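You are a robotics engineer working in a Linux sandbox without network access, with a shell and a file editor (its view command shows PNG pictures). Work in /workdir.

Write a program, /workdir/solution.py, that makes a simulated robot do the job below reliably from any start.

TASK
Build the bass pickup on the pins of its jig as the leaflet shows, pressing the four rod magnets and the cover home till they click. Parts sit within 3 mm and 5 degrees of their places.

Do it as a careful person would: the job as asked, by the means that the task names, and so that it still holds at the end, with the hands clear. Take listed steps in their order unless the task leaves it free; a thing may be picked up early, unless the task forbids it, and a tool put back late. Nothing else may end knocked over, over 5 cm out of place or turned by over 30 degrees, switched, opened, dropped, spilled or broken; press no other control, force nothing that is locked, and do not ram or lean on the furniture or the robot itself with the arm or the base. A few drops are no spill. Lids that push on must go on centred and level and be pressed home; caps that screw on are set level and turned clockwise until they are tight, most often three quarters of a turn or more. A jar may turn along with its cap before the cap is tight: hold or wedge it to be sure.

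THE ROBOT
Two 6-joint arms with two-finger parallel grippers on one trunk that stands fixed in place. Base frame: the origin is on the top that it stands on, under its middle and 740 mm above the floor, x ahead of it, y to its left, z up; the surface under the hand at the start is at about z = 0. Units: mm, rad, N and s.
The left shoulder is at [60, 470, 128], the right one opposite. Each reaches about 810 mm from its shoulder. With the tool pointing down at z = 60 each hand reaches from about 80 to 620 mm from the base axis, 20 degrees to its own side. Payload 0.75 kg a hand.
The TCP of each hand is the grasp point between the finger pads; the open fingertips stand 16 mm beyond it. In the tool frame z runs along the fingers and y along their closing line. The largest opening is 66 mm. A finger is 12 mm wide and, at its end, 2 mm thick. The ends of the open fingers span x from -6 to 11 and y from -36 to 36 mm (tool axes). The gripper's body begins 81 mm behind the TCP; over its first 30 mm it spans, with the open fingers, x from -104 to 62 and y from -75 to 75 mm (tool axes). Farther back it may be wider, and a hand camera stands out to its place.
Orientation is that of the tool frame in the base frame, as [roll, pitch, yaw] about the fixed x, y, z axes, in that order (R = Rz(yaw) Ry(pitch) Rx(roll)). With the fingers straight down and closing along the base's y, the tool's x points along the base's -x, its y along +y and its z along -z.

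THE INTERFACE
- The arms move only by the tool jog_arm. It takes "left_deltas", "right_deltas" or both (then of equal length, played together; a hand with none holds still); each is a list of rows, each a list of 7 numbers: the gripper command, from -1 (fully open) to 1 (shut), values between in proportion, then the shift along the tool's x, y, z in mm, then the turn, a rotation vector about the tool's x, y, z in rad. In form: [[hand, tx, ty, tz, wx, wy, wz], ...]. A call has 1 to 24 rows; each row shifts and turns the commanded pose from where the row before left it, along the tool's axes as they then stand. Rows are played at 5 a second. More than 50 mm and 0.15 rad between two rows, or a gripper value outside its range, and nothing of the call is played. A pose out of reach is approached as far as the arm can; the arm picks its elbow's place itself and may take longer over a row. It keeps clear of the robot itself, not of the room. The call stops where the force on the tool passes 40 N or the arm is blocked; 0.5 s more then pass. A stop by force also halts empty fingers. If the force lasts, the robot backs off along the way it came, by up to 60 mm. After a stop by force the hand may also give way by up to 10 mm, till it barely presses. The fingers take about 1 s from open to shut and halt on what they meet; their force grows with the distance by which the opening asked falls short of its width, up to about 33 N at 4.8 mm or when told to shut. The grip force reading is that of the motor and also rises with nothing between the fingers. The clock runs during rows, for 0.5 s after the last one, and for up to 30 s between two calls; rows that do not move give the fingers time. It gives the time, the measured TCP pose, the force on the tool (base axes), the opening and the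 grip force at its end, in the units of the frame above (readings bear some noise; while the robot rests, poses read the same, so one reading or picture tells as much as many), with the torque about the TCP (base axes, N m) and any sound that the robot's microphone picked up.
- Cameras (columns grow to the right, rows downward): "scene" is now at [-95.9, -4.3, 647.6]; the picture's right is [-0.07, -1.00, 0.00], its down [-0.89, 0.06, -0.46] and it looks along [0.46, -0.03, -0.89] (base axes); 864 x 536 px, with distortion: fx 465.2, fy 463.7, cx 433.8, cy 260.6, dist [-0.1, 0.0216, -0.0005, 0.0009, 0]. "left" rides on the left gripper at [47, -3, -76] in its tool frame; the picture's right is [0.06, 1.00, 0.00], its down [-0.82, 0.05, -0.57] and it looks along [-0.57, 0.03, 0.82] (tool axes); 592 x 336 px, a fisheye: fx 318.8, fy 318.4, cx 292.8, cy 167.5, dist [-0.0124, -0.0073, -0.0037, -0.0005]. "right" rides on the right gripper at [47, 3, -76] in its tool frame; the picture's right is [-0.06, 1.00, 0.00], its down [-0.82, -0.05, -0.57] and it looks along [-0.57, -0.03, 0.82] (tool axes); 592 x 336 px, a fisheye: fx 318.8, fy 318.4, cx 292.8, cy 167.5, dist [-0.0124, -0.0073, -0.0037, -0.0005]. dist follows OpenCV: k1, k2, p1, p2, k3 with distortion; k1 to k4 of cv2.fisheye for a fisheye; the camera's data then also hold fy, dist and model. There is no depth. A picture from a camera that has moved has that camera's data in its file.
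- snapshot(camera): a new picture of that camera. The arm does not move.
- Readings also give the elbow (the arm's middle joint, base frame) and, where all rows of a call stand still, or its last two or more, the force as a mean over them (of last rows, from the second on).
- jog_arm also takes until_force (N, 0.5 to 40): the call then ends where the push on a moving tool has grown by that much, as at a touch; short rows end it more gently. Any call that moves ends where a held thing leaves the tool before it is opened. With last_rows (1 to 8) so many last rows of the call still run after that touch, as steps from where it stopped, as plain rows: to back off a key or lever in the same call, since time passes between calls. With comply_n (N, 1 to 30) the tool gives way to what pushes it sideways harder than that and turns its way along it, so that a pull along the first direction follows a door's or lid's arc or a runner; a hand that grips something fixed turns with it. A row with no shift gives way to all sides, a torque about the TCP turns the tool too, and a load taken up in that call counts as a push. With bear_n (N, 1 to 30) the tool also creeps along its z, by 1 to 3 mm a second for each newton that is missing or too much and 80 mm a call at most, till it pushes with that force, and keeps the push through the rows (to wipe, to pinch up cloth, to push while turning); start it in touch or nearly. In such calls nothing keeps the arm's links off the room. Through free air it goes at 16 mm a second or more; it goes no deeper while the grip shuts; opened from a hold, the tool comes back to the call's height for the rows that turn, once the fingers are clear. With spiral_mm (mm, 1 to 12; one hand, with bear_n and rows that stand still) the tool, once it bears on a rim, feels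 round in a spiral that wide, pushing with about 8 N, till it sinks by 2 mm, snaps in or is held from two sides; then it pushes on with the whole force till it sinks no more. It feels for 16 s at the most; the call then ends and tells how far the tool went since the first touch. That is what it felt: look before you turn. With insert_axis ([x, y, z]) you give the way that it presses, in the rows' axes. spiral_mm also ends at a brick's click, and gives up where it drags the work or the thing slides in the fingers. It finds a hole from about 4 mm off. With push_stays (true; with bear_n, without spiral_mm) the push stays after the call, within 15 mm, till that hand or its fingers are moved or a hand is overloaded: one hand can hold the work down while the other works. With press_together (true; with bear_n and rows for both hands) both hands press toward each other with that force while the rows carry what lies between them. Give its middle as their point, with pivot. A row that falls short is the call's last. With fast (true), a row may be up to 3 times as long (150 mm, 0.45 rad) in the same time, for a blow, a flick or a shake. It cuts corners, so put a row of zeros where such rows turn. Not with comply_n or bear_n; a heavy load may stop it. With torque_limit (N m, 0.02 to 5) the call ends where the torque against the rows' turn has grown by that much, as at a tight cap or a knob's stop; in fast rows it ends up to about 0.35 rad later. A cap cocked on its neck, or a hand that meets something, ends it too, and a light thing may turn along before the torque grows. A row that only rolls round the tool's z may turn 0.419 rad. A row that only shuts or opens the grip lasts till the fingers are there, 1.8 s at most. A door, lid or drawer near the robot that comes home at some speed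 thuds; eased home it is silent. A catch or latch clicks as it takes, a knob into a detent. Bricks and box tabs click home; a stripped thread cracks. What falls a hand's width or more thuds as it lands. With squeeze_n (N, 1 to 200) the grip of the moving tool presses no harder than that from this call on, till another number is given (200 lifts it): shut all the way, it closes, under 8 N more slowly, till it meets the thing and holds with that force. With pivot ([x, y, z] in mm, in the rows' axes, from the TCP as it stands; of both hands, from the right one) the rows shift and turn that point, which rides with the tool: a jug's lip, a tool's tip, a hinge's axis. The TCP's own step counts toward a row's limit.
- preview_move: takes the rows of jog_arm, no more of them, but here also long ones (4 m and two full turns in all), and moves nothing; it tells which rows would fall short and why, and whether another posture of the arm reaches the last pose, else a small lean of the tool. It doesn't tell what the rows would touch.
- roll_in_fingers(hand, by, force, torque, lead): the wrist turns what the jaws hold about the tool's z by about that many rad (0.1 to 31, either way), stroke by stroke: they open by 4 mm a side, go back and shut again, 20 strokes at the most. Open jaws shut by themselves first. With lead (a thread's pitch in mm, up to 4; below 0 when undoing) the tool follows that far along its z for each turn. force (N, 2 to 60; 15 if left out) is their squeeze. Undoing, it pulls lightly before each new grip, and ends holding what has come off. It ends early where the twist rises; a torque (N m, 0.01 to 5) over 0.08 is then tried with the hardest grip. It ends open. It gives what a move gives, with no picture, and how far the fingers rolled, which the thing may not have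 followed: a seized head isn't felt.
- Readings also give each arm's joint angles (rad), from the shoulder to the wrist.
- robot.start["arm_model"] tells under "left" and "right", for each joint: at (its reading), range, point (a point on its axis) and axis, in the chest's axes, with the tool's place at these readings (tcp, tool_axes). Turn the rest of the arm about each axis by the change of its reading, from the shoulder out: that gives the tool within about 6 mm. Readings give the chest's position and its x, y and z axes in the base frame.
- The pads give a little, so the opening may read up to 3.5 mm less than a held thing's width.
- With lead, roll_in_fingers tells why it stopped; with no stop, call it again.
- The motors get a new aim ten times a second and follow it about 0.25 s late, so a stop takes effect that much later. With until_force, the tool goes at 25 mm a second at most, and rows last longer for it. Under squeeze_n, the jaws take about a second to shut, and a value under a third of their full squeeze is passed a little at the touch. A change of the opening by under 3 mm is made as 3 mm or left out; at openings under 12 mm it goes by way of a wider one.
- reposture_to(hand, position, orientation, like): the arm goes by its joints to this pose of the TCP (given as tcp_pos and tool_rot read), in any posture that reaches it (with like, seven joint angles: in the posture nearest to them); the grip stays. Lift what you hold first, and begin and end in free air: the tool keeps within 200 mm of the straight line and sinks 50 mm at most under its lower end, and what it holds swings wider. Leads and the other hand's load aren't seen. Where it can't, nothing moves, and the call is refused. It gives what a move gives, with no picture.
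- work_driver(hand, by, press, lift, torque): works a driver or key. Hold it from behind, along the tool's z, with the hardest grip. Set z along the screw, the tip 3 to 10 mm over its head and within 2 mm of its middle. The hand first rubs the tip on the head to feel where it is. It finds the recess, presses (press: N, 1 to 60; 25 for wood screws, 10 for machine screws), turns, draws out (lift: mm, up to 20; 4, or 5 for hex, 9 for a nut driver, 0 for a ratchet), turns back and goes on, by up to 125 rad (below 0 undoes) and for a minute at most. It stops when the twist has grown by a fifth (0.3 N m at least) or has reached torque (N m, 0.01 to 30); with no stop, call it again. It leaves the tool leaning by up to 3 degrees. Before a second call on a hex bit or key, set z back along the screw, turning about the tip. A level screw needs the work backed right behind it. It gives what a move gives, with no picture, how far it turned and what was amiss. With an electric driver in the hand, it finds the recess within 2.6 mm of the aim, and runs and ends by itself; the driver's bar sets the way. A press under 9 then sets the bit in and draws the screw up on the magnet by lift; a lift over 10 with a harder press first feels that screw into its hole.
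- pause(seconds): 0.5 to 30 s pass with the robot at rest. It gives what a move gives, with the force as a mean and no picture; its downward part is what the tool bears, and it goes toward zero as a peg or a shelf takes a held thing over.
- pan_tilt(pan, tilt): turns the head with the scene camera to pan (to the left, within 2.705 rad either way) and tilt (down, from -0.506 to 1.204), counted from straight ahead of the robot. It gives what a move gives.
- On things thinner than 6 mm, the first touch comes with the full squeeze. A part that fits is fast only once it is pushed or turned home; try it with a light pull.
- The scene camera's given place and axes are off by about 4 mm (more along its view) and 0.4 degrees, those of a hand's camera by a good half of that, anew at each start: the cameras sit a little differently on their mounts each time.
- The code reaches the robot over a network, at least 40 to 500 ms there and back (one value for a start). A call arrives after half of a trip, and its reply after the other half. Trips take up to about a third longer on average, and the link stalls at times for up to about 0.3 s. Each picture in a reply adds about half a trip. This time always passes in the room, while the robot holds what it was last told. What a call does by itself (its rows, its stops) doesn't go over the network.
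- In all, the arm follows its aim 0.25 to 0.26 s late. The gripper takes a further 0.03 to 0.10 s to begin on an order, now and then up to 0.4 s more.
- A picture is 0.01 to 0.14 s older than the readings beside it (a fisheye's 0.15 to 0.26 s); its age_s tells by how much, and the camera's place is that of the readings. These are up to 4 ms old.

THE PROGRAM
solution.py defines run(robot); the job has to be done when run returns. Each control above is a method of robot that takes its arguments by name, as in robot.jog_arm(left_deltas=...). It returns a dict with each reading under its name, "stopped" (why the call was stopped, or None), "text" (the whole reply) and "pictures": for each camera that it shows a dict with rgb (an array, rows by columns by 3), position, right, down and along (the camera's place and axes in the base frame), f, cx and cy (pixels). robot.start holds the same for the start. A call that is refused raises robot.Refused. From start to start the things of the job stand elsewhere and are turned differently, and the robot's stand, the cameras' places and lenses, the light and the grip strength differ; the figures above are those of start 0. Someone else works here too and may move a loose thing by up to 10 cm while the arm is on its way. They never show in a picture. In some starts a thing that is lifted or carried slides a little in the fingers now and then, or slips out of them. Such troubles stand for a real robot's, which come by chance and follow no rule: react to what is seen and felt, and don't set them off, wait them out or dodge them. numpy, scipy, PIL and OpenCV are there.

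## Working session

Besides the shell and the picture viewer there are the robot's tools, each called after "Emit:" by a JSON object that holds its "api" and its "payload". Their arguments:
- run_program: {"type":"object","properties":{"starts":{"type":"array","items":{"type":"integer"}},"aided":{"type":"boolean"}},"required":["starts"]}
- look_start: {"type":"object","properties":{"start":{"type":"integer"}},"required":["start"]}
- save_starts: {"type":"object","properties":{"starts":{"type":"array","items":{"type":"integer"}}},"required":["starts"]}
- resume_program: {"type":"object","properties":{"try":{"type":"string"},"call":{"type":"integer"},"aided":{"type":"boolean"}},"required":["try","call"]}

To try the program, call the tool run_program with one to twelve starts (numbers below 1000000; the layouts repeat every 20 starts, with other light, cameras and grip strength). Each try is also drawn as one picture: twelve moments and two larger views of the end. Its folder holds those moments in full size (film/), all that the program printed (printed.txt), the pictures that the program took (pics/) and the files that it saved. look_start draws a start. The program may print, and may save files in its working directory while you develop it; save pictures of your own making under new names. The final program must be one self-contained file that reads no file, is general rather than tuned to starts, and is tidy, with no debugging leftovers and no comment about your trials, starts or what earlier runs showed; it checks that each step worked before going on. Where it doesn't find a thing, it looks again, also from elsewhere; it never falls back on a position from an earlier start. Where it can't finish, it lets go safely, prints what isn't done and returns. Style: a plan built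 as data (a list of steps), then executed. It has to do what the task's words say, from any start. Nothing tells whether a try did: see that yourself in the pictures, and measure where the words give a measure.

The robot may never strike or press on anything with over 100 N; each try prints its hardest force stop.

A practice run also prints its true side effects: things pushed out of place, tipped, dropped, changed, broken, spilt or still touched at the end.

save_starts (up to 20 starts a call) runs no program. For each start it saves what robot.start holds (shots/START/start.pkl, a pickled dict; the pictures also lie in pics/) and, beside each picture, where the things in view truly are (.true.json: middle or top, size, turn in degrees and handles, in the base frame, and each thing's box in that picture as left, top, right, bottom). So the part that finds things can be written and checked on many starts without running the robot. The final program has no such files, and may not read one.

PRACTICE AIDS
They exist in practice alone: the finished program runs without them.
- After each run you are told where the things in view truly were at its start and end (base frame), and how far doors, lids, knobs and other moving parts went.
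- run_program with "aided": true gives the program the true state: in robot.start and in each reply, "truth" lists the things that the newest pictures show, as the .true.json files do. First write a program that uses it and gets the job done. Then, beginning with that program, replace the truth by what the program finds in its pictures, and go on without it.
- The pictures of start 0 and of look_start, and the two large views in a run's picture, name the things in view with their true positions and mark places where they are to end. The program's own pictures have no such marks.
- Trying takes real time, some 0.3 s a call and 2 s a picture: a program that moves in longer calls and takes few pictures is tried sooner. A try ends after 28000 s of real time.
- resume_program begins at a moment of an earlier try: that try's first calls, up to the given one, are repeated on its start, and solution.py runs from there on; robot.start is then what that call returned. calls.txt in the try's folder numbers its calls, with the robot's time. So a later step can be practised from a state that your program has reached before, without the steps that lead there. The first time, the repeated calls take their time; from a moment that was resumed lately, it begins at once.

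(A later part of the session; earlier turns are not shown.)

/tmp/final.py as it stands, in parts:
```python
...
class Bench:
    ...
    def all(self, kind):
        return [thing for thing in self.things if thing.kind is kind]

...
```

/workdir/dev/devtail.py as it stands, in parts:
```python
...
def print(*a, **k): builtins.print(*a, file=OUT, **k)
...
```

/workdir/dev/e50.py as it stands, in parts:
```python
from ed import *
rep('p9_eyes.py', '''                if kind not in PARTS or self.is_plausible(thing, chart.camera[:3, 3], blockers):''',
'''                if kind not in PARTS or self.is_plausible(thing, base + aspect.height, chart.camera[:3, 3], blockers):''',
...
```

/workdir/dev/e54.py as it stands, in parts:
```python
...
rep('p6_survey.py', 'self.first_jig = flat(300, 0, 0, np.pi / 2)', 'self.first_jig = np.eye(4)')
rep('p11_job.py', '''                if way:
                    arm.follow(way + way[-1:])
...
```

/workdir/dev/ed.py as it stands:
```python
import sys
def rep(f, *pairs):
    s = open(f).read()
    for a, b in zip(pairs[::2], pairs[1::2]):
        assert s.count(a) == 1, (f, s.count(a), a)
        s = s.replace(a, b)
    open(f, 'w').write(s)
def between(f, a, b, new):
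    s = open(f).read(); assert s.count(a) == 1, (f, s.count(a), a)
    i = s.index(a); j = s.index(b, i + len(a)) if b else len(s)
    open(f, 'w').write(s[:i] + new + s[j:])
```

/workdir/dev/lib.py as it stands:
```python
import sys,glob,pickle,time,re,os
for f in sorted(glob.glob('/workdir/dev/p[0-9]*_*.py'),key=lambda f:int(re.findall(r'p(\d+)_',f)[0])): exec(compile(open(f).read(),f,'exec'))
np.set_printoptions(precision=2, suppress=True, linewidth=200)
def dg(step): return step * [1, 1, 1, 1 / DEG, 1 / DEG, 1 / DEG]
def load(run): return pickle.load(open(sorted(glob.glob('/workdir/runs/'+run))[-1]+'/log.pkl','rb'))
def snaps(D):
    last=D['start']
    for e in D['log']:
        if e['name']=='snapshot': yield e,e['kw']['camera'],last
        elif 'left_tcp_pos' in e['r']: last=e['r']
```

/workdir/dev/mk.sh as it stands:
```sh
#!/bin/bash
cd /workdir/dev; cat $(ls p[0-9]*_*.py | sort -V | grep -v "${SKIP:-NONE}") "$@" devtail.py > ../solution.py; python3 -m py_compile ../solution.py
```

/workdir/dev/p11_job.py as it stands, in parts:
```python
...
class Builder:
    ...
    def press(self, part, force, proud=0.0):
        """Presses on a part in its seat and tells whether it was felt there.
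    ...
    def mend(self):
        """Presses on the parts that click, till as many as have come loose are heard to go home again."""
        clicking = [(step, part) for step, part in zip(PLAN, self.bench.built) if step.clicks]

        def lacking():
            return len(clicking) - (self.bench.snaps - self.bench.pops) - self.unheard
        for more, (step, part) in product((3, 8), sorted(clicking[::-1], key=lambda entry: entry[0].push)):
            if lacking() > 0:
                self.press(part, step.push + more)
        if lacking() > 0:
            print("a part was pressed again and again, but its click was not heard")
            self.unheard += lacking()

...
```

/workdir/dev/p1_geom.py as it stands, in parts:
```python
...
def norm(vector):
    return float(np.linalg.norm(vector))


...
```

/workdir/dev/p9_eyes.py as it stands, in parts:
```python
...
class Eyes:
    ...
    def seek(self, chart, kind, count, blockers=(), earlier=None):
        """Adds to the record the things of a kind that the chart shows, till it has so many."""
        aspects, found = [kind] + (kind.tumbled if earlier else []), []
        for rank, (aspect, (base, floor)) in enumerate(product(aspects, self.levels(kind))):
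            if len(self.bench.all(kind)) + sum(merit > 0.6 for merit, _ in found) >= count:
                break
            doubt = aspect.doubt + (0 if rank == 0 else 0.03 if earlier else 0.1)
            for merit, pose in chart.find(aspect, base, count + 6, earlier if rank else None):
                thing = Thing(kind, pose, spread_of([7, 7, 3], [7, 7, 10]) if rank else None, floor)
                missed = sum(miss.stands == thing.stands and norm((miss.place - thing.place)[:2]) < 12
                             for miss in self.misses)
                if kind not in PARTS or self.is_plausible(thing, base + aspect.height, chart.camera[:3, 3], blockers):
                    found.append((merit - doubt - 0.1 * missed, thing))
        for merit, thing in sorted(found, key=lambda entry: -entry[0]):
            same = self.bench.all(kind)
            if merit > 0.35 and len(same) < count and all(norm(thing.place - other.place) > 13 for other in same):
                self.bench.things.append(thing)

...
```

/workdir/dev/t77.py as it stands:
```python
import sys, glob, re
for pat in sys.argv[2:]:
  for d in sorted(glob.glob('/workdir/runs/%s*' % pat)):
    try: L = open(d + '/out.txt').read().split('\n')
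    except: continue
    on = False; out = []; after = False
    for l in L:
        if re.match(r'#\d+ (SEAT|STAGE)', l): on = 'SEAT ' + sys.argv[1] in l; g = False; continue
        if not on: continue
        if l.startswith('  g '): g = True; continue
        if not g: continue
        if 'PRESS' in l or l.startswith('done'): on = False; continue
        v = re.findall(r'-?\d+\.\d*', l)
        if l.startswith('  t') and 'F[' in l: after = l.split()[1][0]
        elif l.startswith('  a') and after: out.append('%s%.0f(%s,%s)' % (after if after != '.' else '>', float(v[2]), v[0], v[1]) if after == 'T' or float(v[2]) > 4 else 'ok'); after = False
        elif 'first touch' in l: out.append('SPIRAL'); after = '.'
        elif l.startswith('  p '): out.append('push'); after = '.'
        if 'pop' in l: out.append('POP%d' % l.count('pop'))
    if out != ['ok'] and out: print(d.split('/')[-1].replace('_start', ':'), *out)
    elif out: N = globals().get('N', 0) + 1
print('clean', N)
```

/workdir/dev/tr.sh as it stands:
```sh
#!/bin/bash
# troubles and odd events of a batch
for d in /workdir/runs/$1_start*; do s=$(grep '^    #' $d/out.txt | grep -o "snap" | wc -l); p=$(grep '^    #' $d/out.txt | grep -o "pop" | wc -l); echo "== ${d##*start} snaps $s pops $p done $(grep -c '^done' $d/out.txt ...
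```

View /workdir/runs/049_start217/film.png

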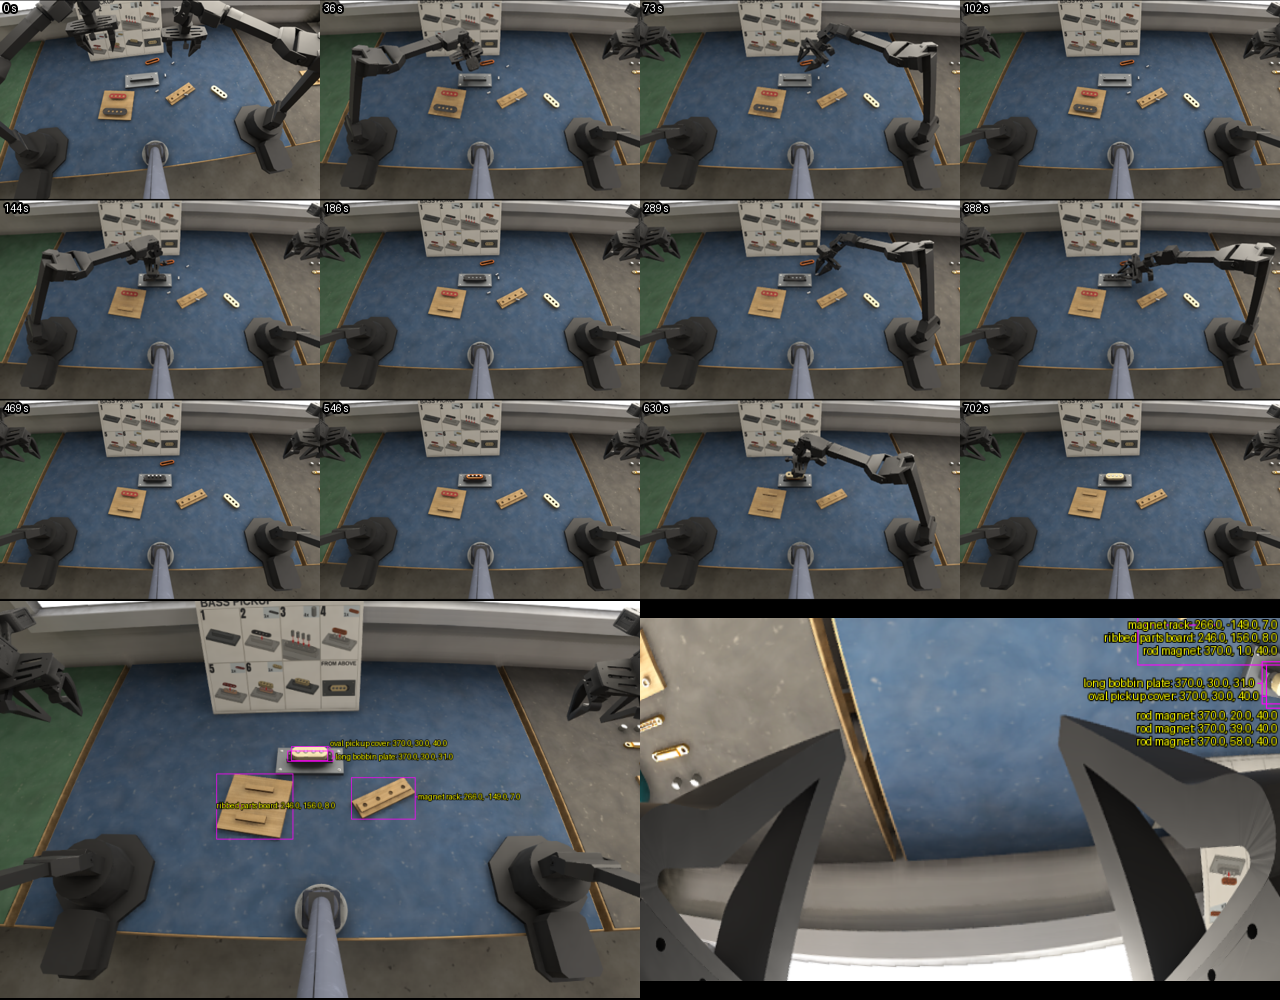

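```bash
cd /workdir/dev; cat > e55.py <<'EOF'
from ed import *
rep('p11_job.py', '''            if lacking() > 0:
                self.press(part, step.push + more)
''', '''            if lacking() > 0:
                print(f"{step.name}: pressed again, as a part was heard to come loose")
                self.press(part, step.push + more)
''')
EOF
PYTHONPATH=. python3 e55.py; ./mk.sh; sed -i "s/^print('clean', N)/print('clean', globals().get('N', 0))/" t77.py; cat > chk.py <<'EOF'
import sys, glob, pickle, numpy as np
for d in sorted(glob.glob('/workdir/runs/%s_*' % sys.argv[1])):
    D = pickle.load(open(d + '/log.pkl', 'rb')); F = max(np.linalg.norm(e['r'].get(h + '_ft_force', 0)) for e in D['log'] for h in ('left', 'right'))
    print(d.split('start')[-1], 'F%.0f' % F, end='; ')
EOF
```

```text
(no output)
```

Emit:
{"api": "run_program", "payload": {"starts": [176,177,178,179,180,181,182,183,188,189,193,195], "aided": true}}

```text
start 176: the program ran to its end; ended at 763 s after 550 calls; force stops 0; side effects: none; picture: runs/050_start176/film.png
truly, at the start (base frame, mm): long bobbin plate middle [283.0, 166.0, 17.0], turned -89.0 degrees; copper coil middle [434.0, -21.0, 6.0], turned 82.0 degrees; short bobbin plate middle [363.0, 168.0, 17.0], turned -89.0 degrees; rod magnet middle [206.0, 10.0, 5.0], turned -81.0 degrees; rod magnet middle [62.0, -282.0, 5.0], turned -157.0 degrees; rod magnet middle [157.0, -93.0, 5.0], turned -96.0 degrees; rod magnet middle [147.0, -42.0, 5.0], turned -3.0 degrees; oval pickup cover middle [442.0, -341.0, 8.0], turned 166.0 degrees; ribbed parts board middle [323.0, 167.0, 8.0], turned -89.0 degrees; magnet rack middle [250.0, -240.0, 7.0], turned -90.0 degrees; leaflet middle [606.0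, 47.0, 133.0], turned -85.0 degrees
truly, at the end (base frame, mm): long bobbin plate middle [320.0, -20.0, 31.0], turned 90.0 degrees; copper coil middle [320.0, -20.0, 38.0], turned 89.0 degrees; short bobbin plate middle [321.0, -20.0, 44.0], turned -90.0 degrees; rod magnet middle [320.0, -10.0, 40.0], turned -58.0 degrees; rod magnet middle [320.0, -48.0, 40.0], turned -63.0 degrees; rod magnet middle [320.0, 9.0, 40.0], turned -59.0 degrees; rod magnet middle [320.0, -29.0, 40.0], turned -52.0 degrees; oval pickup cover middle [320.0, -20.0, 40.0], turned -90.0 degrees; magnet rack middle [250.0, -240.0, 7.0], turned -90.0 degrees; ribbed parts board middle [323.0, 167.0, 8.0], turned -89.0 degrees

start 177: the program ran to its end; ended at 854 s after 580 calls; force stops 0; side effects: none; picture: runs/050_start177/film.png
truly, at the start (base frame, mm): long bobbin plate middle [206.0, 162.0, 17.0], turned -99.0 degrees; copper coil middle [490.0, -34.0, 6.0], turned -74.0 degrees; short bobbin plate middle [285.0, 150.0, 17.0], turned -99.0 degrees; rod magnet middle [297.0, -39.0, 5.0], turned -153.0 degrees; rod magnet middle [255.0, -174.0, 13.0], turned -53.0 degrees; rod magnet middle [466.0, -145.0, 5.0], turned 36.0 degrees; rod magnet middle [387.0, -92.0, 5.0], turned 89.0 degrees; oval pickup cover middle [252.0, -339.0, 8.0], turned 38.0 degrees; magnet rack middle [270.0, -151.0, 7.0], turned -60.0 degrees; ribbed parts board middle [246.0, 156.0, 8.0], turned -99.0 degrees; leaflet middle [642.0, 106.0, 133.0], turned -88.0 degrees
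truly, at the end (base frame, mm): long bobbin plate middle [370.0, 30.0, 31.0], turned -90.0 degrees; short bobbin plate middle [370.0, 29.0, 44.0], turned 90.0 degrees; rod magnet middle [370.0, 20.0, 40.0], turned -77.0 degrees; rod magnet middle [370.0, 1.0, 40.0], turned -107.0 degrees; rod magnet middle [370.0, 58.0, 40.0], turned -106.0 degrees; rod magnet middle [370.0, 39.0, 40.0], turned -74.0 degrees; oval pickup cover middle [370.0, 30.0, 40.0], turned -90.0 degrees; ribbed parts board middle [246.0, 156.0, 8.0], turned -99.0 degrees; magnet rack middle [267.0, -149.0, 7.0], turned -64.0 degrees

start 178: the program ran to its end; ended at 698 s after 516 calls; force stops 0; side effects: none; picture: runs/050_start178/film.png
truly, at the start (base frame, mm): long bobbin plate middle [231.0, 178.0, 17.0], turned -77.0 degrees; copper coil middle [392.0, -301.0, 6.0], turned 19.0 degrees; short bobbin plate middle [309.0, 195.0, 17.0], turned -77.0 degrees; rod magnet middle [167.0, -288.0, 5.0], turned 17.0 degrees; rod magnet middle [379.0, -204.0, 5.0], turned 147.0 degrees; rod magnet middle [442.0, -249.0, 5.0], turned -87.0 degrees; rod magnet middle [210.0, -76.0, 5.0], turned 118.0 degrees; oval pickup cover middle [254.0, -360.0, 8.0], turned -4.0 degrees; ribbed parts board middle [270.0, 186.0, 8.0], turned -77.0 degrees; magnet rack middle [250.0, -240.0, 7.0], turned -90.0 degrees; leaflet middle [592.0, -9.0, 133.0], turned -89.0 degrees
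truly, at the end (base frame, mm): long bobbin plate middle [320.0, -20.0, 31.0], turned 90.0 degrees; copper coil middle [320.0, -20.0, 38.0], turned 91.0 degrees; short bobbin plate middle [320.0, -20.0, 44.0], turned 91.0 degrees; rod magnet middle [320.0, -48.0, 40.0], turned -61.0 degrees; rod magnet middle [320.0, 9.0, 40.0], turned -88.0 degrees; rod magnet middle [320.0, -10.0, 40.0], turned -89.0 degrees; rod magnet middle [320.0, -29.0, 40.0], turned -120.0 degrees; oval pickup cover middle [320.0, -20.0, 40.0], turned 90.0 degrees; magnet rack middle [250.0, -240.0, 7.0], turned -90.0 degrees; ribbed parts board middle [270.0, 186.0, 8.0], turned -77.0 degrees

start 179: the program ran to its end; ended at 701 s after 542 calls; force stops 0; side effects: none; picture: runs/050_start179/film.png
truly, at the start (base frame, mm): long bobbin plate middle [155.0, 150.0, 17.0], turned -113.0 degrees; copper coil middle [201.0, -137.0, 6.0], turned 30.0 degrees; short bobbin plate middle [229.0, 119.0, 17.0], turned -113.0 degrees; rod magnet middle [329.0, -257.0, 5.0], turned 50.0 degrees; rod magnet middle [188.0, -326.0, 5.0], turned -76.0 degrees; rod magnet middle [454.0, -224.0, 5.0], turned 148.0 degrees; rod magnet middle [399.0, -255.0, 5.0], turned -41.0 degrees; oval pickup cover middle [399.0, -151.0, 8.0], turned -103.0 degrees; ribbed parts board middle [192.0, 134.0, 8.0], turned -113.0 degrees; magnet rack middle [250.0, -290.0, 7.0], turned -90.0 degrees; leaflet middle [604.0, -115.0, 133.0], turned -94.0 degrees
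truly, at the end (base frame, mm): long bobbin plate middle [320.0, -70.0, 31.0], turned -90.0 degrees; short bobbin plate middle [320.0, -70.0, 44.0], turned -90.0 degrees; rod magnet middle [320.0, -41.0, 40.0], turned -71.0 degrees; rod magnet middle [320.0, -79.0, 40.0], turned -60.0 degrees; rod magnet middle [320.0, -60.0, 40.0], turned -52.0 degrees; rod magnet middle [320.0, -98.0, 40.0], turned 179.0 degrees; oval pickup cover middle [320.0, -70.0, 40.0], turned -90.0 degrees; magnet rack middle [250.0, -290.0, 7.0], turned -90.0 degrees; ribbed parts board middle [192.0, 134.0, 8.0], turned -113.0 degrees

start 180: the program ran to its end; ended at 902 s after 567 calls; force stops 0; side effects: none; picture: runs/050_start180/film.png
truly, at the start (base frame, mm): long bobbin plate middle [326.0, 187.0, 17.0], turned -94.0 degrees; copper coil middle [407.0, 69.0, 6.0], turned -7.0 degrees; short bobbin plate middle [406.0, 181.0, 17.0], turned -94.0 degrees; rod magnet middle [297.0, 49.0, 5.0], turned 12.0 degrees; rod magnet middle [460.0, -171.0, 5.0], turned -114.0 degrees; rod magnet middle [459.0, -259.0, 5.0], turned -48.0 degrees; rod magnet middle [516.0, -124.0, 5.0], turned -24.0 degrees; oval pickup cover middle [184.0, 5.0, 8.0], turned -115.0 degrees; ribbed parts board middle [366.0, 184.0, 8.0], turned -94.0 degrees; magnet rack middle [430.0, -279.0, 7.0], turned -51.0 degrees; leaflet middle [657.0, -37.0, 133.0], turned -95.0 degrees
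truly, at the end (base frame, mm): long bobbin plate middle [370.0, -70.0, 31.0], turned 90.0 degrees; short bobbin plate middle [370.0, -69.0, 44.0], turned 90.0 degrees; rod magnet middle [370.0, -41.0, 40.0], turned -46.0 degrees; rod magnet middle [370.0, -60.0, 40.0], turned -74.0 degrees; rod magnet middle [370.0, -79.0, 40.0], turned -28.0 degrees; rod magnet middle [370.0, -98.0, 40.0], turned -58.0 degrees; oval pickup cover middle [370.0, -70.0, 40.0], turned -90.0 degrees; magnet rack middle [429.0, -280.0, 7.0], turned -51.0 degrees; ribbed parts board middle [366.0, 184.0, 8.0], turned -94.0 degrees; short tone bar middle [250.0, 810.0, 7.0], turned 0.0 degrees

start 181: the program ran to its end; ended at 1042 s after 582 calls; force stops 0; side effects: none; picture: runs/050_start181/film.png
truly, at the start (base frame, mm): long bobbin plate middle [273.0, 143.0, 17.0], turned -57.0 degrees; copper coil middle [546.0, -268.0, 6.0], turned -32.0 degrees; short bobbin plate middle [340.0, 187.0, 17.0], turned -57.0 degrees; rod magnet middle [357.0, 25.0, 5.0], turned -97.0 degrees; rod magnet middle [283.0, -261.0, 5.0], turned 67.0 degrees; rod magnet middle [206.0, 17.0, 5.0], turned 113.0 degrees; rod magnet middle [399.0, -90.0, 5.0], turned 164.0 degrees; oval pickup cover middle [98.0, -78.0, 8.0], turned 55.0 degrees; ribbed parts board middle [307.0, 165.0, 8.0], turned -57.0 degrees; leaflet middle [539.0, 32.0, 133.0], turned -86.0 degrees; magnet rack middle [200.0, -290.0, 7.0], turned -90.0 degrees
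truly, at the end (base frame, mm): long bobbin plate middle [270.0, -70.0, 31.0], turned 90.0 degrees; short bobbin plate middle [271.0, -69.0, 44.0], turned -89.0 degrees; rod magnet middle [270.0, -79.0, 40.0], turned -76.0 degrees; rod magnet middle [270.0, -41.0, 40.0], turned -74.0 degrees; rod magnet middle [270.0, -98.0, 40.0], turned -75.0 degrees; rod magnet middle [270.0, -60.0, 40.0], turned -10.0 degrees; oval pickup cover middle [270.0, -70.0, 40.0], turned 90.0 degrees; magnet rack middle [200.0, -290.0, 7.0], turned -90.0 degrees; ribbed parts board middle [307.0, 165.0, 8.0], turned -57.0 degrees

start 182: the program ran to its end; ended at 826 s after 503 calls; force stops 0; side effects: none; picture: runs/050_start182/film.png
truly, at the start (base frame, mm): long bobbin plate middle [306.0, 349.0, 17.0], turned -116.0 degrees; copper coil middle [464.0, 74.0, 6.0], turned -161.0 degrees; short bobbin plate middle [378.0, 314.0, 17.0], turned -116.0 degrees; rod magnet middle [173.0, 76.0, 5.0], turned 43.0 degrees; rod magnet middle [197.0, -41.0, 5.0], turned 16.0 degrees; rod magnet middle [209.0, 74.0, 5.0], turned -26.0 degrees; rod magnet middle [283.0, 64.0, 5.0], turned 39.0 degrees; oval pickup cover middle [406.0, -77.0, 8.0], turned 40.0 degrees; magnet rack middle [300.0, -140.0, 7.0], turned -90.0 degrees; ribbed parts board middle [342.0, 332.0, 8.0], turned -116.0 degrees; leaflet middle [644.0, 51.0, 133.0], turned -86.0 degrees
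truly, at the end (base frame, mm): long bobbin plate middle [370.0, 80.0, 31.0], turned -90.0 degrees; short bobbin plate middle [371.0, 80.0, 44.0], turned 90.0 degrees; rod magnet middle [370.0, 108.0, 40.0], turned -106.0 degrees; rod magnet middle [370.0, 51.0, 40.0], turned -86.0 degrees; rod magnet middle [370.0, 70.0, 40.0], turned -120.0 degrees; rod magnet middle [370.0, 89.0, 40.0], turned -136.0 degrees; oval pickup cover middle [370.0, 80.0, 40.0], turned 90.0 degrees; ribbed parts board middle [342.0, 332.0, 8.0], turned -116.0 degrees; magnet rack middle [300.0, -140.0, 7.0], turned -90.0 degrees

start 183: the program ran to its end; ended at 919 s after 643 calls; force stops 0; side effects: none; picture: runs/050_start183/film.png
truly, at the start (base frame, mm): long bobbin plate middle [195.0, 182.0, 17.0], turned -59.0 degrees; copper coil middle [320.0, -325.0, 6.0], turned 59.0 degrees; short bobbin plate middle [263.0, 223.0, 17.0], turned -59.0 degrees; rod magnet middle [183.0, 49.0, 5.0], turned 47.0 degrees; rod magnet middle [327.0, -178.0, 5.0], turned 63.0 degrees; rod magnet middle [215.0, -422.0, 5.0], turned 156.0 degrees; rod magnet middle [47.0, -221.0, 5.0], turned -6.0 degrees; oval pickup cover middle [131.0, -163.0, 8.0], turned -10.0 degrees; leaflet middle [492.0, 14.0, 133.0], turned -95.0 degrees; ribbed parts board middle [229.0, 203.0, 8.0], turned -59.0 degrees; magnet rack middle [200.0, -290.0, 7.0], turned -90.0 degrees
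truly, at the end (base frame, mm): long bobbin plate middle [270.0, -70.0, 31.0], turned 90.0 degrees; copper coil middle [271.0, -70.0, 38.0], turned 90.0 degrees; short bobbin plate middle [270.0, -70.0, 44.0], turned -89.0 degrees; rod magnet middle [270.0, -79.0, 40.0], turned -90.0 degrees; rod magnet middle [270.0, -60.0, 40.0], turned -59.0 degrees; rod magnet middle [270.0, -41.0, 40.0], turned -87.0 degrees; rod magnet middle [270.0, -98.0, 40.0], turned -123.0 degrees; oval pickup cover middle [270.0, -70.0, 40.0], turned 90.0 degrees; magnet rack middle [200.0, -290.0, 7.0], turned -90.0 degrees; ribbed parts board middle [229.0, 202.0, 8.0], turned -59.0 degrees

start 188: the program ran to its end; ended at 760 s after 577 calls; force stops 0; side effects: none; picture: runs/050_start188/film.png
truly, at the start (base frame, mm): long bobbin plate middle [157.0, 194.0, 17.0], turned -93.0 degrees; copper coil middle [397.0, -377.0, 6.0], turned -30.0 degrees; short bobbin plate middle [237.0, 189.0, 17.0], turned -93.0 degrees; rod magnet middle [183.0, -226.0, 5.0], turned -86.0 degrees; rod magnet middle [186.0, 69.0, 5.0], turned 148.0 degrees; rod magnet middle [61.0, -303.0, 5.0], turned -145.0 degrees; rod magnet middle [195.0, -327.0, 5.0], turned -127.0 degrees; oval pickup cover middle [330.0, -190.0, 8.0], turned -98.0 degrees; ribbed parts board middle [197.0, 191.0, 8.0], turned -93.0 degrees; magnet rack middle [250.0, -240.0, 7.0], turned -90.0 degrees; leaflet middle [587.0, 49.0, 133.0], turned -82.0 degrees
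truly, at the end (base frame, mm): long bobbin plate middle [320.0, -20.0, 31.0], turned -90.0 degrees; short bobbin plate middle [320.0, -20.0, 44.0], turned 91.0 degrees; rod magnet middle [320.0, -10.0, 40.0], turned -58.0 degrees; rod magnet middle [320.0, -29.0, 40.0], turned -48.0 degrees; rod magnet middle [320.0, -48.0, 40.0], turned -45.0 degrees; rod magnet middle [320.0, 9.0, 40.0], turned -28.0 degrees; oval pickup cover middle [320.0, -20.0, 40.0], turned -90.0 degrees; magnet rack middle [250.0, -240.0, 7.0], turned -90.0 degrees; ribbed parts board middle [197.0, 191.0, 8.0], turned -93.0 degrees

start 189: the program ran to its end; ended at 960 s after 734 calls; force stops 0; side effects: none; picture: runs/050_start189/film.png
truly, at the start (base frame, mm): long bobbin plate middle [274.0, 154.0, 17.0], turned -105.0 degrees; copper coil middle [273.0, -164.0, 6.0], turned 142.0 degrees; short bobbin plate middle [352.0, 133.0, 17.0], turned -105.0 degrees; rod magnet middle [480.0, -53.0, 5.0], turned -84.0 degrees; rod magnet middle [259.0, -13.0, 5.0], turned -91.0 degrees; rod magnet middle [446.0, -94.0, 5.0], turned 138.0 degrees; rod magnet middle [181.0, -77.0, 5.0], turned -89.0 degrees; oval pickup cover middle [439.0, -235.0, 8.0], turned -122.0 degrees; ribbed parts board middle [313.0, 143.0, 8.0], turned -105.0 degrees; magnet rack middle [300.0, -290.0, 7.0], turned -90.0 degrees; leaflet middle [625.0, -143.0, 133.0], turned -89.0 degrees
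truly, at the end (base frame, mm): long bobbin plate middle [370.0, -70.0, 31.0], turned 90.0 degrees; short bobbin plate middle [370.0, -70.0, 44.0], turned 90.0 degrees; rod magnet middle [370.0, -41.0, 40.0], turned -107.0 degrees; rod magnet middle [370.0, -79.0, 40.0], turned -75.0 degrees; rod magnet middle [370.0, -60.0, 40.0], turned -76.0 degrees; rod magnet middle [370.0, -98.0, 40.0], turned -47.0 degrees; oval pickup cover middle [370.0, -70.0, 40.0], turned 91.0 degrees; magnet rack middle [300.0, -290.0, 7.0], turned -90.0 degrees; ribbed parts board middle [313.0, 143.0, 8.0], turned -105.0 degrees; short tone bar middle [250.0, 810.0, 7.0], turned 0.0 degrees

start 193: the program ran to its end; ended at 689 s after 517 calls; force stops 0; side effects: none; picture: runs/050_start193/film.png
truly, at the start (base frame, mm): long bobbin plate middle [245.0, 147.0, 17.0], turned -51.0 degrees; copper coil middle [225.0, -92.0, 6.0], turned 161.0 degrees; short bobbin plate middle [307.0, 197.0, 17.0], turned -51.0 degrees; rod magnet middle [450.0, -84.0, 5.0], turned -12.0 degrees; rod magnet middle [311.0, -51.0, 5.0], turned -79.0 degrees; rod magnet middle [386.0, -249.0, 5.0], turned 107.0 degrees; rod magnet middle [223.0, -162.0, 5.0], turned 116.0 degrees; oval pickup cover middle [490.0, -442.0, 8.0], turned 133.0 degrees; ribbed parts board middle [276.0, 172.0, 8.0], turned -51.0 degrees; magnet rack middle [300.0, -290.0, 7.0], turned -90.0 degrees; leaflet middle [598.0, -82.0, 133.0], turned -86.0 degrees
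truly, at the end (base frame, mm): long bobbin plate middle [370.0, -70.0, 31.0], turned 90.0 degrees; copper coil middle [370.0, -70.0, 38.0], turned 91.0 degrees; short bobbin plate middle [370.0, -70.0, 44.0], turned 91.0 degrees; rod magnet middle [370.0, -41.0, 40.0], turned -105.0 degrees; rod magnet middle [370.0, -60.0, 40.0], turned -103.0 degrees; rod magnet middle [370.0, -79.0, 40.0], turned -74.0 degrees; rod magnet middle [370.0, -98.0, 40.0], turned -133.0 degrees; oval pickup cover middle [370.0, -70.0, 40.0], turned -90.0 degrees; magnet rack middle [300.0, -290.0, 7.0], turned -90.0 degrees; ribbed parts board middle [276.0, 172.0, 8.0], turned -51.0 degrees; short tone bar middle [250.0, 810.0, 7.0], turned 0.0 degrees

start 195: the program ran to its end; ended at 653 s after 501 calls; force stops 0; side effects: none; picture: runs/050_start195/film.png
truly, at the start (base frame, mm): long bobbin plate middle [139.0, 235.0, 17.0], turned -117.0 degrees; copper coil middle [195.0, 28.0, 6.0], turned -80.0 degrees; short bobbin plate middle [210.0, 199.0, 17.0], turned -117.0 degrees; rod magnet middle [50.0, -285.0, 5.0], turned 67.0 degrees; rod magnet middle [133.0, -18.0, 5.0], turned -120.0 degrees; rod magnet middle [123.0, -138.0, 5.0], turned -92.0 degrees; rod magnet middle [363.0, -301.0, 5.0], turned -170.0 degrees; oval pickup cover middle [361.0, -407.0, 8.0], turned 72.0 degrees; leaflet middle [510.0, 37.0, 133.0], turned -102.0 degrees; ribbed parts board middle [175.0, 217.0, 8.0], turned -117.0 degrees; magnet rack middle [200.0, -240.0, 7.0], turned -90.0 degrees
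truly, at the end (base frame, mm): long bobbin plate middle [270.0, -20.0, 31.0], turned 90.0 degrees; short bobbin plate middle [270.0, -20.0, 44.0], turned -90.0 degrees; rod magnet middle [270.0, -48.0, 40.0], turned -56.0 degrees; rod magnet middle [270.0, -10.0, 40.0], turned -59.0 degrees; rod magnet middle [270.0, 9.0, 40.0], turned -44.0 degrees; rod magnet middle [270.0, -29.0, 40.0], turned -27.0 degrees; oval pickup cover middle [270.0, -20.0, 40.0], turned 90.0 degrees; magnet rack middle [200.0, -240.0, 7.0], turned -90.0 degrees; ribbed parts board middle [175.0, 217.0, 8.0], turned -117.0 degrees
```

```bash
cd /workdir/dev; ./tr.sh 050; python3 chk.py 050
```

```text
== 176 snaps 5 pops 0 done 8
== 177 snaps 5 pops 0 done 8
magnet 2: the magnet is not where it was
magnet 2: the fingers did not close on the magnet
== 178 snaps 5 pops 0 done 8
== 179 snaps 5 pops 0 done 8
magnet 2: the hand has less room at the magnet than it seemed
magnet 4: the magnet is not where it was
== 180 snaps 5 pops 0 done 8
== 181 snaps 5 pops 0 done 8
== 182 snaps 5 pops 0 done 8
magnet 4: the magnet is not where it was
== 183 snaps 5 pops 0 done 8
== 188 snaps 5 pops 0 done 8
magnet 2: the magnet is not where it was
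== 189 snaps 5 pops 0 done 8
coil: the coil is not where it was
== 193 snaps 5 pops 0 done 8
== 195 snaps 5 pops 0 done 8
176 F32; 177 F33; 178 F33; 179 F33; 180 F32; 181 F34; 182 F33; 183 F35; 188 F31; 189 F32; 193 F33; 195 F33; 
```

```bash
cd /workdir/runs; awk '/done: magnet 1/,/done: magnet 2/' 050_start177/out.txt | cut -c1-120 | head -24; cat ../dev/t60.py | head -12
```

```text
done: magnet 1 pressed into the long plate
#140 SEAT magnet right h0 l-40 r0.0 a-6 g14 e0 t0 cost 0.9 at [394. -90.   5.]
  s #142 magnet m0.00 [0. 0. 0. 0.]
magnet 2 pressed into the long plate: the magnet is not where it was
#152 SEAT magnet right h324 l-50 r0.0 a-6 g14 e0 t0 cost 0.8 at [ 328. -150.   10.]
  s #154 magnet m0.46 [ 9.9 -5.1 -0.6 -0. ]
  s #154 magnet m0.50 [-0.9  0.2 -0.  -0.4]
  s #156 magnet m0.36 [-0.   0.  -0.5 -0. ]
  t True 3 [-0.5 -0.3 -0.5  0.6  0.4  0.4]
  s #160 magnet m0.41 [ 0.2  0.2 -0.3  0.1]
magnet 2 pressed into the long plate: the fingers did not close on the magnet
#171 SEAT magnet right h180 l-40 r0.0 a-6 g14 e0 t0 cost 0.8 at [ 341. -154.    5.]
  s #174 magnet m0.55 [-0.1 -0.7 -0.2 -8.1]
  s #176 magnet m0.56 [-0.8 -0.  -0.7 -0.3]
  t True 10 [-0.6 -0.2 -2.   0.6  1.  -0.6] F[8.5 3.7 8.1]
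  s #187 magnet m0.56 [-0.1 -0.3  0.1 -0.2]
  g 8.1 [ 0.6 -0.  18.6]
  a #195 [-0.5  0.4 35.4  0.1  2.6 -0.3] m0.56 slid [ 1.1  0.1 -0.1  2.4] jig m0.79 [-0.1  0.3  0.1]
  a #198 [ 0.3 -0.3  8.4  0.   0.3  0.1] m0.66 slid [-0.   0.1 -0.   0.2] jig m0.72 [-0.3  0.2  0.2]
  t False 3 [ 0.6  0.3  2.7  0.   0.5 -0. ] F[-3.  -2.1  1.9]
    #202 it sank {' first touch': [-0.2, 0.2, -0.9], 'heard': 'snap'}
  s #206 magnet m0.69 [ 0.2  0.2  0.1 -0. ]
  s #206 magnet m0.69 [ 0.2 -0.3 -0.  -0. ]
  c [ 0.2 -0.2  0.1 -0.   0.1 -0. ]
import sys, pickle, numpy as np
D = pickle.load(open('/workdir/runs/%s/log.pkl' % sys.argv[1], 'rb'))['log']; a, b = int(sys.argv[2]), int(sys.argv[3]); last = None
for e in D:
    if a <= e['n'] <= b and e['r'].get('truth'):
        T = [(t['name'][:5], t['centre'], t.get('foot_top_z'), t.get('turn_deg')) for t in e['r']['truth'] if t['centre'][2] > 20 and 'leaflet' not in t['name'] or any(k in t['name'] for k in sys.argv[4:])]
        s = ' | '.join('%s %s %s' % (n, ' '.join('%g' % x for x in c), ' '.join('%g' % x for x in f)) for n, c, f, y in T)
        if s != last: print(e['n'], e['name'][:4], s)
        last = s
```

```bash
cd /workdir/dev; python3 t60.py 050_start177 136 172 rod | cut -c1-200; cat t72.py | head -20; python3 t72.py 050_start177:146:rod; ls ../runs/050_start177/o | sed -n '/o015[46]/p'
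```

```text
136 paus long  370 30 31 30 32 | rod m 297 -39 5 -1 10 | rod m 255 -174 13 8 18 | rod m 370 59 40 30 49 | rod m 387 -92 5 -1 10
141 jog_ long  370 30 31 30 32 | rod m 297 -39 5 -1 10 | rod m 255 -174 13 8 18 | rod m 370 59 40 30 49 | rod m 335 -155 5 -1 10
161 jog_ long  370 30 31 30 32 | rod m 297 -39 5 -1 10 | rod m 255 -174 13 8 18 | rod m 370 59 40 30 49 | rod m 336 -156 5 -1 10
from lib import *
from plot import grid
ims = []
for a in sys.argv[1:]:
    run, n, name = a.split(':'); D = load(run); e = next(e for e in D['log'] if e['n'] >= int(n) and e['name'] == 'snapshot' and e['kw']['camera'] == 'scene')
    v = View(e['pics']['scene']); t = [t for t in e['r']['truth'] if name in t['name']][0]
    p = v.project(apply(inverse(v.pose), np.array(t['centre'], float))).astype(int)
    im = cv2.resize(v.rgb[max(p[1] - 50, 0):p[1] + 50, p[0] - 70:p[0] + 70, ::-1].astype(np.uint8), (420, 300), interpolation=cv2.INTER_CUBIC)
    cv2.putText(im, '%s #%d t%s' % (run, e['n'], t['tilt']), (4, 16), 0, 0.55, (0, 255, 255), 2); ims.append(im)
grid(ims, 3, '/workdir/v/a.png')
o0154_pick.jpg
o0156_pick.jpg
```

```bash
cd /workdir/dev; python3 - <<'EOF'
import cv2, numpy as np, glob
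fs=[glob.glob('/workdir/runs/050_start177/o/o%04d*'%n)[0] for n in (154,160,174)]
cv2.imwrite('/workdir/v/a.png', np.hstack([cv2.imread(f)[150:600,180:620] for f in fs]))
EOF
```

```text
(no output)
```

View /workdir/v/a.png

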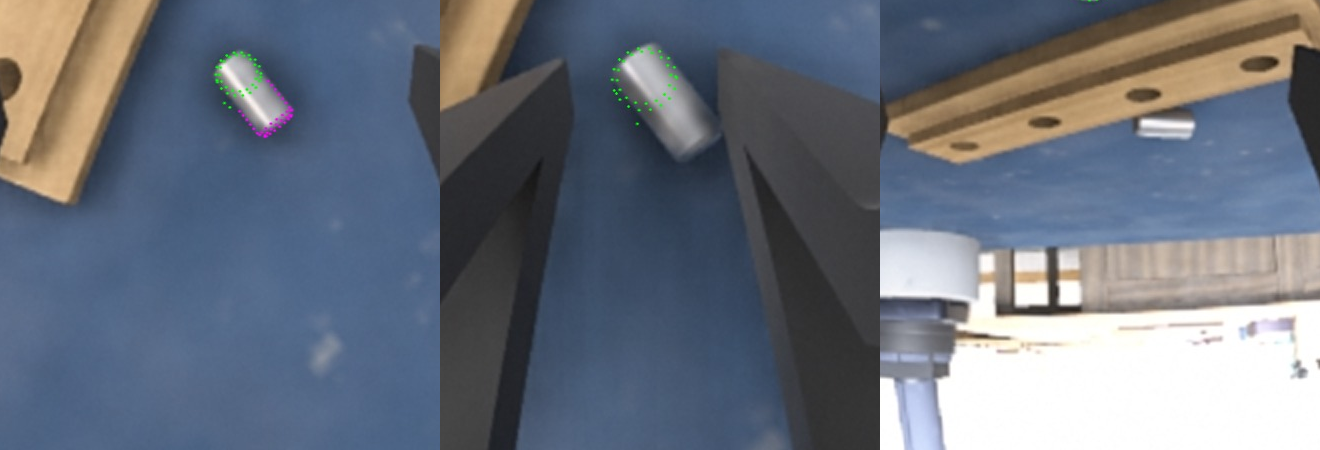

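```bash
cd /workdir/dev; cat > e56.py <<'EOF'
from ed import *
rep('p9_eyes.py', '''            if merit > 0.35 and len(same) < count and all(norm(thing.place - other.place) > 13 for other in same):
''', '''            apart = all(norm(thing.place - other.place) > (13 if thing.stands == other.stands else 20) for other in same)
            if merit > 0.35 and len(same) < count and apart:
''')
EOF
PYTHONPATH=. python3 e56.py; awk 'length>120{print FILENAME": "FNR": "length}' p[0-9]*_*.py
```

```text
p9_eyes.py: 65: 121
```

Emit:
{"api": "save_starts", "payload": {"starts": [500,501,502,503,504,505,506,507,508,509,510,511,512,513,514,515,516,517,518,519]}}

```text
shots/500: start.pkl, pics/000_scene.true.json, pics/000_right.true.json, pics/000_left.true.json
shots/501: start.pkl, pics/000_scene.true.json, pics/000_right.true.json, pics/000_left.true.json
shots/502: start.pkl, pics/000_scene.true.json, pics/000_right.true.json, pics/000_left.true.json
shots/503: start.pkl, pics/000_scene.true.json, pics/000_right.true.json, pics/000_left.true.json
shots/504: start.pkl, pics/000_scene.true.json, pics/000_right.true.json, pics/000_left.true.json
shots/505: start.pkl, pics/000_scene.true.json, pics/000_right.true.json, pics/000_left.true.json
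shots/506: start.pkl, pics/000_scene.true.json, pics/000_right.true.json, pics/000_left.true.json
shots/507: start.pkl, pics/000_scene.true.json, pics/000_right.true.json, pics/000_left.true.json
shots/508: start.pkl, pics/000_scene.true.json, pics/000_right.true.json, pics/000_left.true.json
shots/509: start.pkl, pics/000_scene.true.json, pics/000_right.true.json, pics/000_left.true.json
shots/510: start.pkl, pics/000_scene.true.json, pics/000_right.true.json, pics/000_left.true.json
shots/511: start.pkl, pics/000_scene.true.json, pics/000_right.true.json, pics/000_left.true.json
shots/512: start.pkl, pics/000_scene.true.json, pics/000_right.true.json, pics/000_left.true.json
shots/513: start.pkl, pics/000_scene.true.json, pics/000_right.true.json, pics/000_left.true.json
shots/514: start.pkl, pics/000_scene.true.json, pics/000_right.true.json, pics/000_left.true.json
shots/515: start.pkl, pics/000_scene.true.json, pics/000_right.true.json, pics/000_left.true.json
shots/516: start.pkl, pics/000_scene.true.json, pics/000_right.true.json, pics/000_left.true.json
shots/517: start.pkl, pics/000_scene.true.json, pics/000_right.true.json, pics/000_left.true.json
shots/518: start.pkl, pics/000_scene.true.json, pics/000_right.true.json, pics/000_left.true.json
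shots/519: start.pkl, pics/000_scene.true.json, pics/000_right.true.json, pics/000_left.true.json
```

Emit:
{"api": "save_starts", "payload": {"starts": [520,521,522,523,524,525,526,527,528,529,530,531,532,533,534,535,536,537,538,539]}}

```text
shots/520: start.pkl, pics/000_scene.true.json, pics/000_right.true.json, pics/000_left.true.json
shots/521: start.pkl, pics/000_scene.true.json, pics/000_right.true.json, pics/000_left.true.json
shots/522: start.pkl, pics/000_scene.true.json, pics/000_right.true.json, pics/000_left.true.json
shots/523: start.pkl, pics/000_scene.true.json, pics/000_right.true.json, pics/000_left.true.json
shots/524: start.pkl, pics/000_scene.true.json, pics/000_right.true.json, pics/000_left.true.json
shots/525: start.pkl, pics/000_scene.true.json, pics/000_right.true.json, pics/000_left.true.json
shots/526: start.pkl, pics/000_scene.true.json, pics/000_right.true.json, pics/000_left.true.json
shots/527: start.pkl, pics/000_scene.true.json, pics/000_right.true.json, pics/000_left.true.json
shots/528: start.pkl, pics/000_scene.true.json, pics/000_right.true.json, pics/000_left.true.json
shots/529: start.pkl, pics/000_scene.true.json, pics/000_right.true.json, pics/000_left.true.json
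shots/530: start.pkl, pics/000_scene.true.json, pics/000_right.true.json, pics/000_left.true.json
shots/531: start.pkl, pics/000_scene.true.json, pics/000_right.true.json, pics/000_left.true.json
shots/532: start.pkl, pics/000_scene.true.json, pics/000_right.true.json, pics/000_left.true.json
shots/533: start.pkl, pics/000_scene.true.json, pics/000_right.true.json, pics/000_left.true.json
shots/534: start.pkl, pics/000_scene.true.json, pics/000_right.true.json, pics/000_left.true.json
shots/535: start.pkl, pics/000_scene.true.json, pics/000_right.true.json, pics/000_left.true.json
shots/536: start.pkl, pics/000_scene.true.json, pics/000_right.true.json, pics/000_left.true.json
shots/537: start.pkl, pics/000_scene.true.json, pics/000_right.true.json, pics/000_left.true.json
shots/538: start.pkl, pics/000_scene.true.json, pics/000_right.true.json, pics/000_left.true.json
shots/539: start.pkl, pics/000_scene.true.json, pics/000_right.true.json, pics/000_left.true.json
```

Emit:
{"api": "save_starts", "payload": {"starts": [540,541,542,543,544,545,546,547,548,549,550,551,552,553,554,555,556,557,558,559]}}

```text
shots/540: start.pkl, pics/000_scene.true.json, pics/000_right.true.json, pics/000_left.true.json
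shots/541: start.pkl, pics/000_scene.true.json, pics/000_right.true.json, pics/000_left.true.json
shots/542: start.pkl, pics/000_scene.true.json, pics/000_right.true.json, pics/000_left.true.json
shots/543: start.pkl, pics/000_scene.true.json, pics/000_right.true.json, pics/000_left.true.json
shots/544: start.pkl, pics/000_scene.true.json, pics/000_right.true.json, pics/000_left.true.json
shots/545: start.pkl, pics/000_scene.true.json, pics/000_right.true.json, pics/000_left.true.json
shots/546: start.pkl, pics/000_scene.true.json, pics/000_right.true.json, pics/000_left.true.json
shots/547: start.pkl, pics/000_scene.true.json, pics/000_right.true.json, pics/000_left.true.json
shots/548: start.pkl, pics/000_scene.true.json, pics/000_right.true.json, pics/000_left.true.json
shots/549: start.pkl, pics/000_scene.true.json, pics/000_right.true.json, pics/000_left.true.json
shots/550: start.pkl, pics/000_scene.true.json, pics/000_right.true.json, pics/000_left.true.json
shots/551: start.pkl, pics/000_scene.true.json, pics/000_right.true.json, pics/000_left.true.json
shots/552: start.pkl, pics/000_scene.true.json, pics/000_right.true.json, pics/000_left.true.json
shots/553: start.pkl, pics/000_scene.true.json, pics/000_right.true.json, pics/000_left.true.json
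shots/554: start.pkl, pics/000_scene.true.json, pics/000_right.true.json, pics/000_left.true.json
shots/555: start.pkl, pics/000_scene.true.json, pics/000_right.true.json, pics/000_left.true.json
shots/556: start.pkl, pics/000_scene.true.json, pics/000_right.true.json, pics/000_left.true.json
shots/557: start.pkl, pics/000_scene.true.json, pics/000_right.true.json, pics/000_left.true.json
shots/558: start.pkl, pics/000_scene.true.json, pics/000_right.true.json, pics/000_left.true.json
shots/559: start.pkl, pics/000_scene.true.json, pics/000_right.true.json, pics/000_left.true.json
```

Emit:
{"api": "save_starts", "payload": {"starts": [560,561,562,563,564,565,566,567,568,569,570,571,572,573,574,575,576,577,578,579]}}

```text
shots/560: start.pkl, pics/000_scene.true.json, pics/000_right.true.json, pics/000_left.true.json
shots/561: start.pkl, pics/000_scene.true.json, pics/000_right.true.json, pics/000_left.true.json
shots/562: start.pkl, pics/000_scene.true.json, pics/000_right.true.json, pics/000_left.true.json
shots/563: start.pkl, pics/000_scene.true.json, pics/000_right.true.json, pics/000_left.true.json
shots/564: start.pkl, pics/000_scene.true.json, pics/000_right.true.json, pics/000_left.true.json
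shots/565: start.pkl, pics/000_scene.true.json, pics/000_right.true.json, pics/000_left.true.json
shots/566: start.pkl, pics/000_scene.true.json, pics/000_right.true.json, pics/000_left.true.json
shots/567: start.pkl, pics/000_scene.true.json, pics/000_right.true.json, pics/000_left.true.json
shots/568: start.pkl, pics/000_scene.true.json, pics/000_right.true.json, pics/000_left.true.json
shots/569: start.pkl, pics/000_scene.true.json, pics/000_right.true.json, pics/000_left.true.json
shots/570: start.pkl, pics/000_scene.true.json, pics/000_right.true.json, pics/000_left.true.json
shots/571: start.pkl, pics/000_scene.true.json, pics/000_right.true.json, pics/000_left.true.json
shots/572: start.pkl, pics/000_scene.true.json, pics/000_right.true.json, pics/000_left.true.json
shots/573: start.pkl, pics/000_scene.true.json, pics/000_right.true.json, pics/000_left.true.json
shots/574: start.pkl, pics/000_scene.true.json, pics/000_right.true.json, pics/000_left.true.json
shots/575: start.pkl, pics/000_scene.true.json, pics/000_right.true.json, pics/000_left.true.json
shots/576: start.pkl, pics/000_scene.true.json, pics/000_right.true.json, pics/000_left.true.json
shots/577: start.pkl, pics/000_scene.true.json, pics/000_right.true.json, pics/000_left.true.json
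shots/578: start.pkl, pics/000_scene.true.json, pics/000_right.true.json, pics/000_left.true.json
shots/579: start.pkl, pics/000_scene.true.json, pics/000_right.true.json, pics/000_left.true.json
```

Emit:
{"api": "save_starts", "payload": {"starts": [580,581,582,583,584,585,586,587,588,589,590,591,592,593,594,595,596,597,598,599]}}

```text
shots/580: start.pkl, pics/000_scene.true.json, pics/000_right.true.json, pics/000_left.true.json
shots/581: start.pkl, pics/000_scene.true.json, pics/000_right.true.json, pics/000_left.true.json
shots/582: start.pkl, pics/000_scene.true.json, pics/000_right.true.json, pics/000_left.true.json
shots/583: start.pkl, pics/000_scene.true.json, pics/000_right.true.json, pics/000_left.true.json
shots/584: start.pkl, pics/000_scene.true.json, pics/000_right.true.json, pics/000_left.true.json
shots/585: start.pkl, pics/000_scene.true.json, pics/000_right.true.json, pics/000_left.true.json
shots/586: start.pkl, pics/000_scene.true.json, pics/000_right.true.json, pics/000_left.true.json
shots/587: start.pkl, pics/000_scene.true.json, pics/000_right.true.json, pics/000_left.true.json
shots/588: start.pkl, pics/000_scene.true.json, pics/000_right.true.json, pics/000_left.true.json
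shots/589: start.pkl, pics/000_scene.true.json, pics/000_right.true.json, pics/000_left.true.json
shots/590: start.pkl, pics/000_scene.true.json, pics/000_right.true.json, pics/000_left.true.json
shots/591: start.pkl, pics/000_scene.true.json, pics/000_right.true.json, pics/000_left.true.json
shots/592: start.pkl, pics/000_scene.true.json, pics/000_right.true.json, pics/000_left.true.json
shots/593: start.pkl, pics/000_scene.true.json, pics/000_right.true.json, pics/000_left.true.json
shots/594: start.pkl, pics/000_scene.true.json, pics/000_right.true.json, pics/000_left.true.json
shots/595: start.pkl, pics/000_scene.true.json, pics/000_right.true.json, pics/000_left.true.json
shots/596: start.pkl, pics/000_scene.true.json, pics/000_right.true.json, pics/000_left.true.json
shots/597: start.pkl, pics/000_scene.true.json, pics/000_right.true.json, pics/000_left.true.json
shots/598: start.pkl, pics/000_scene.true.json, pics/000_right.true.json, pics/000_left.true.json
shots/599: start.pkl, pics/000_scene.true.json, pics/000_right.true.json, pics/000_left.true.json
```

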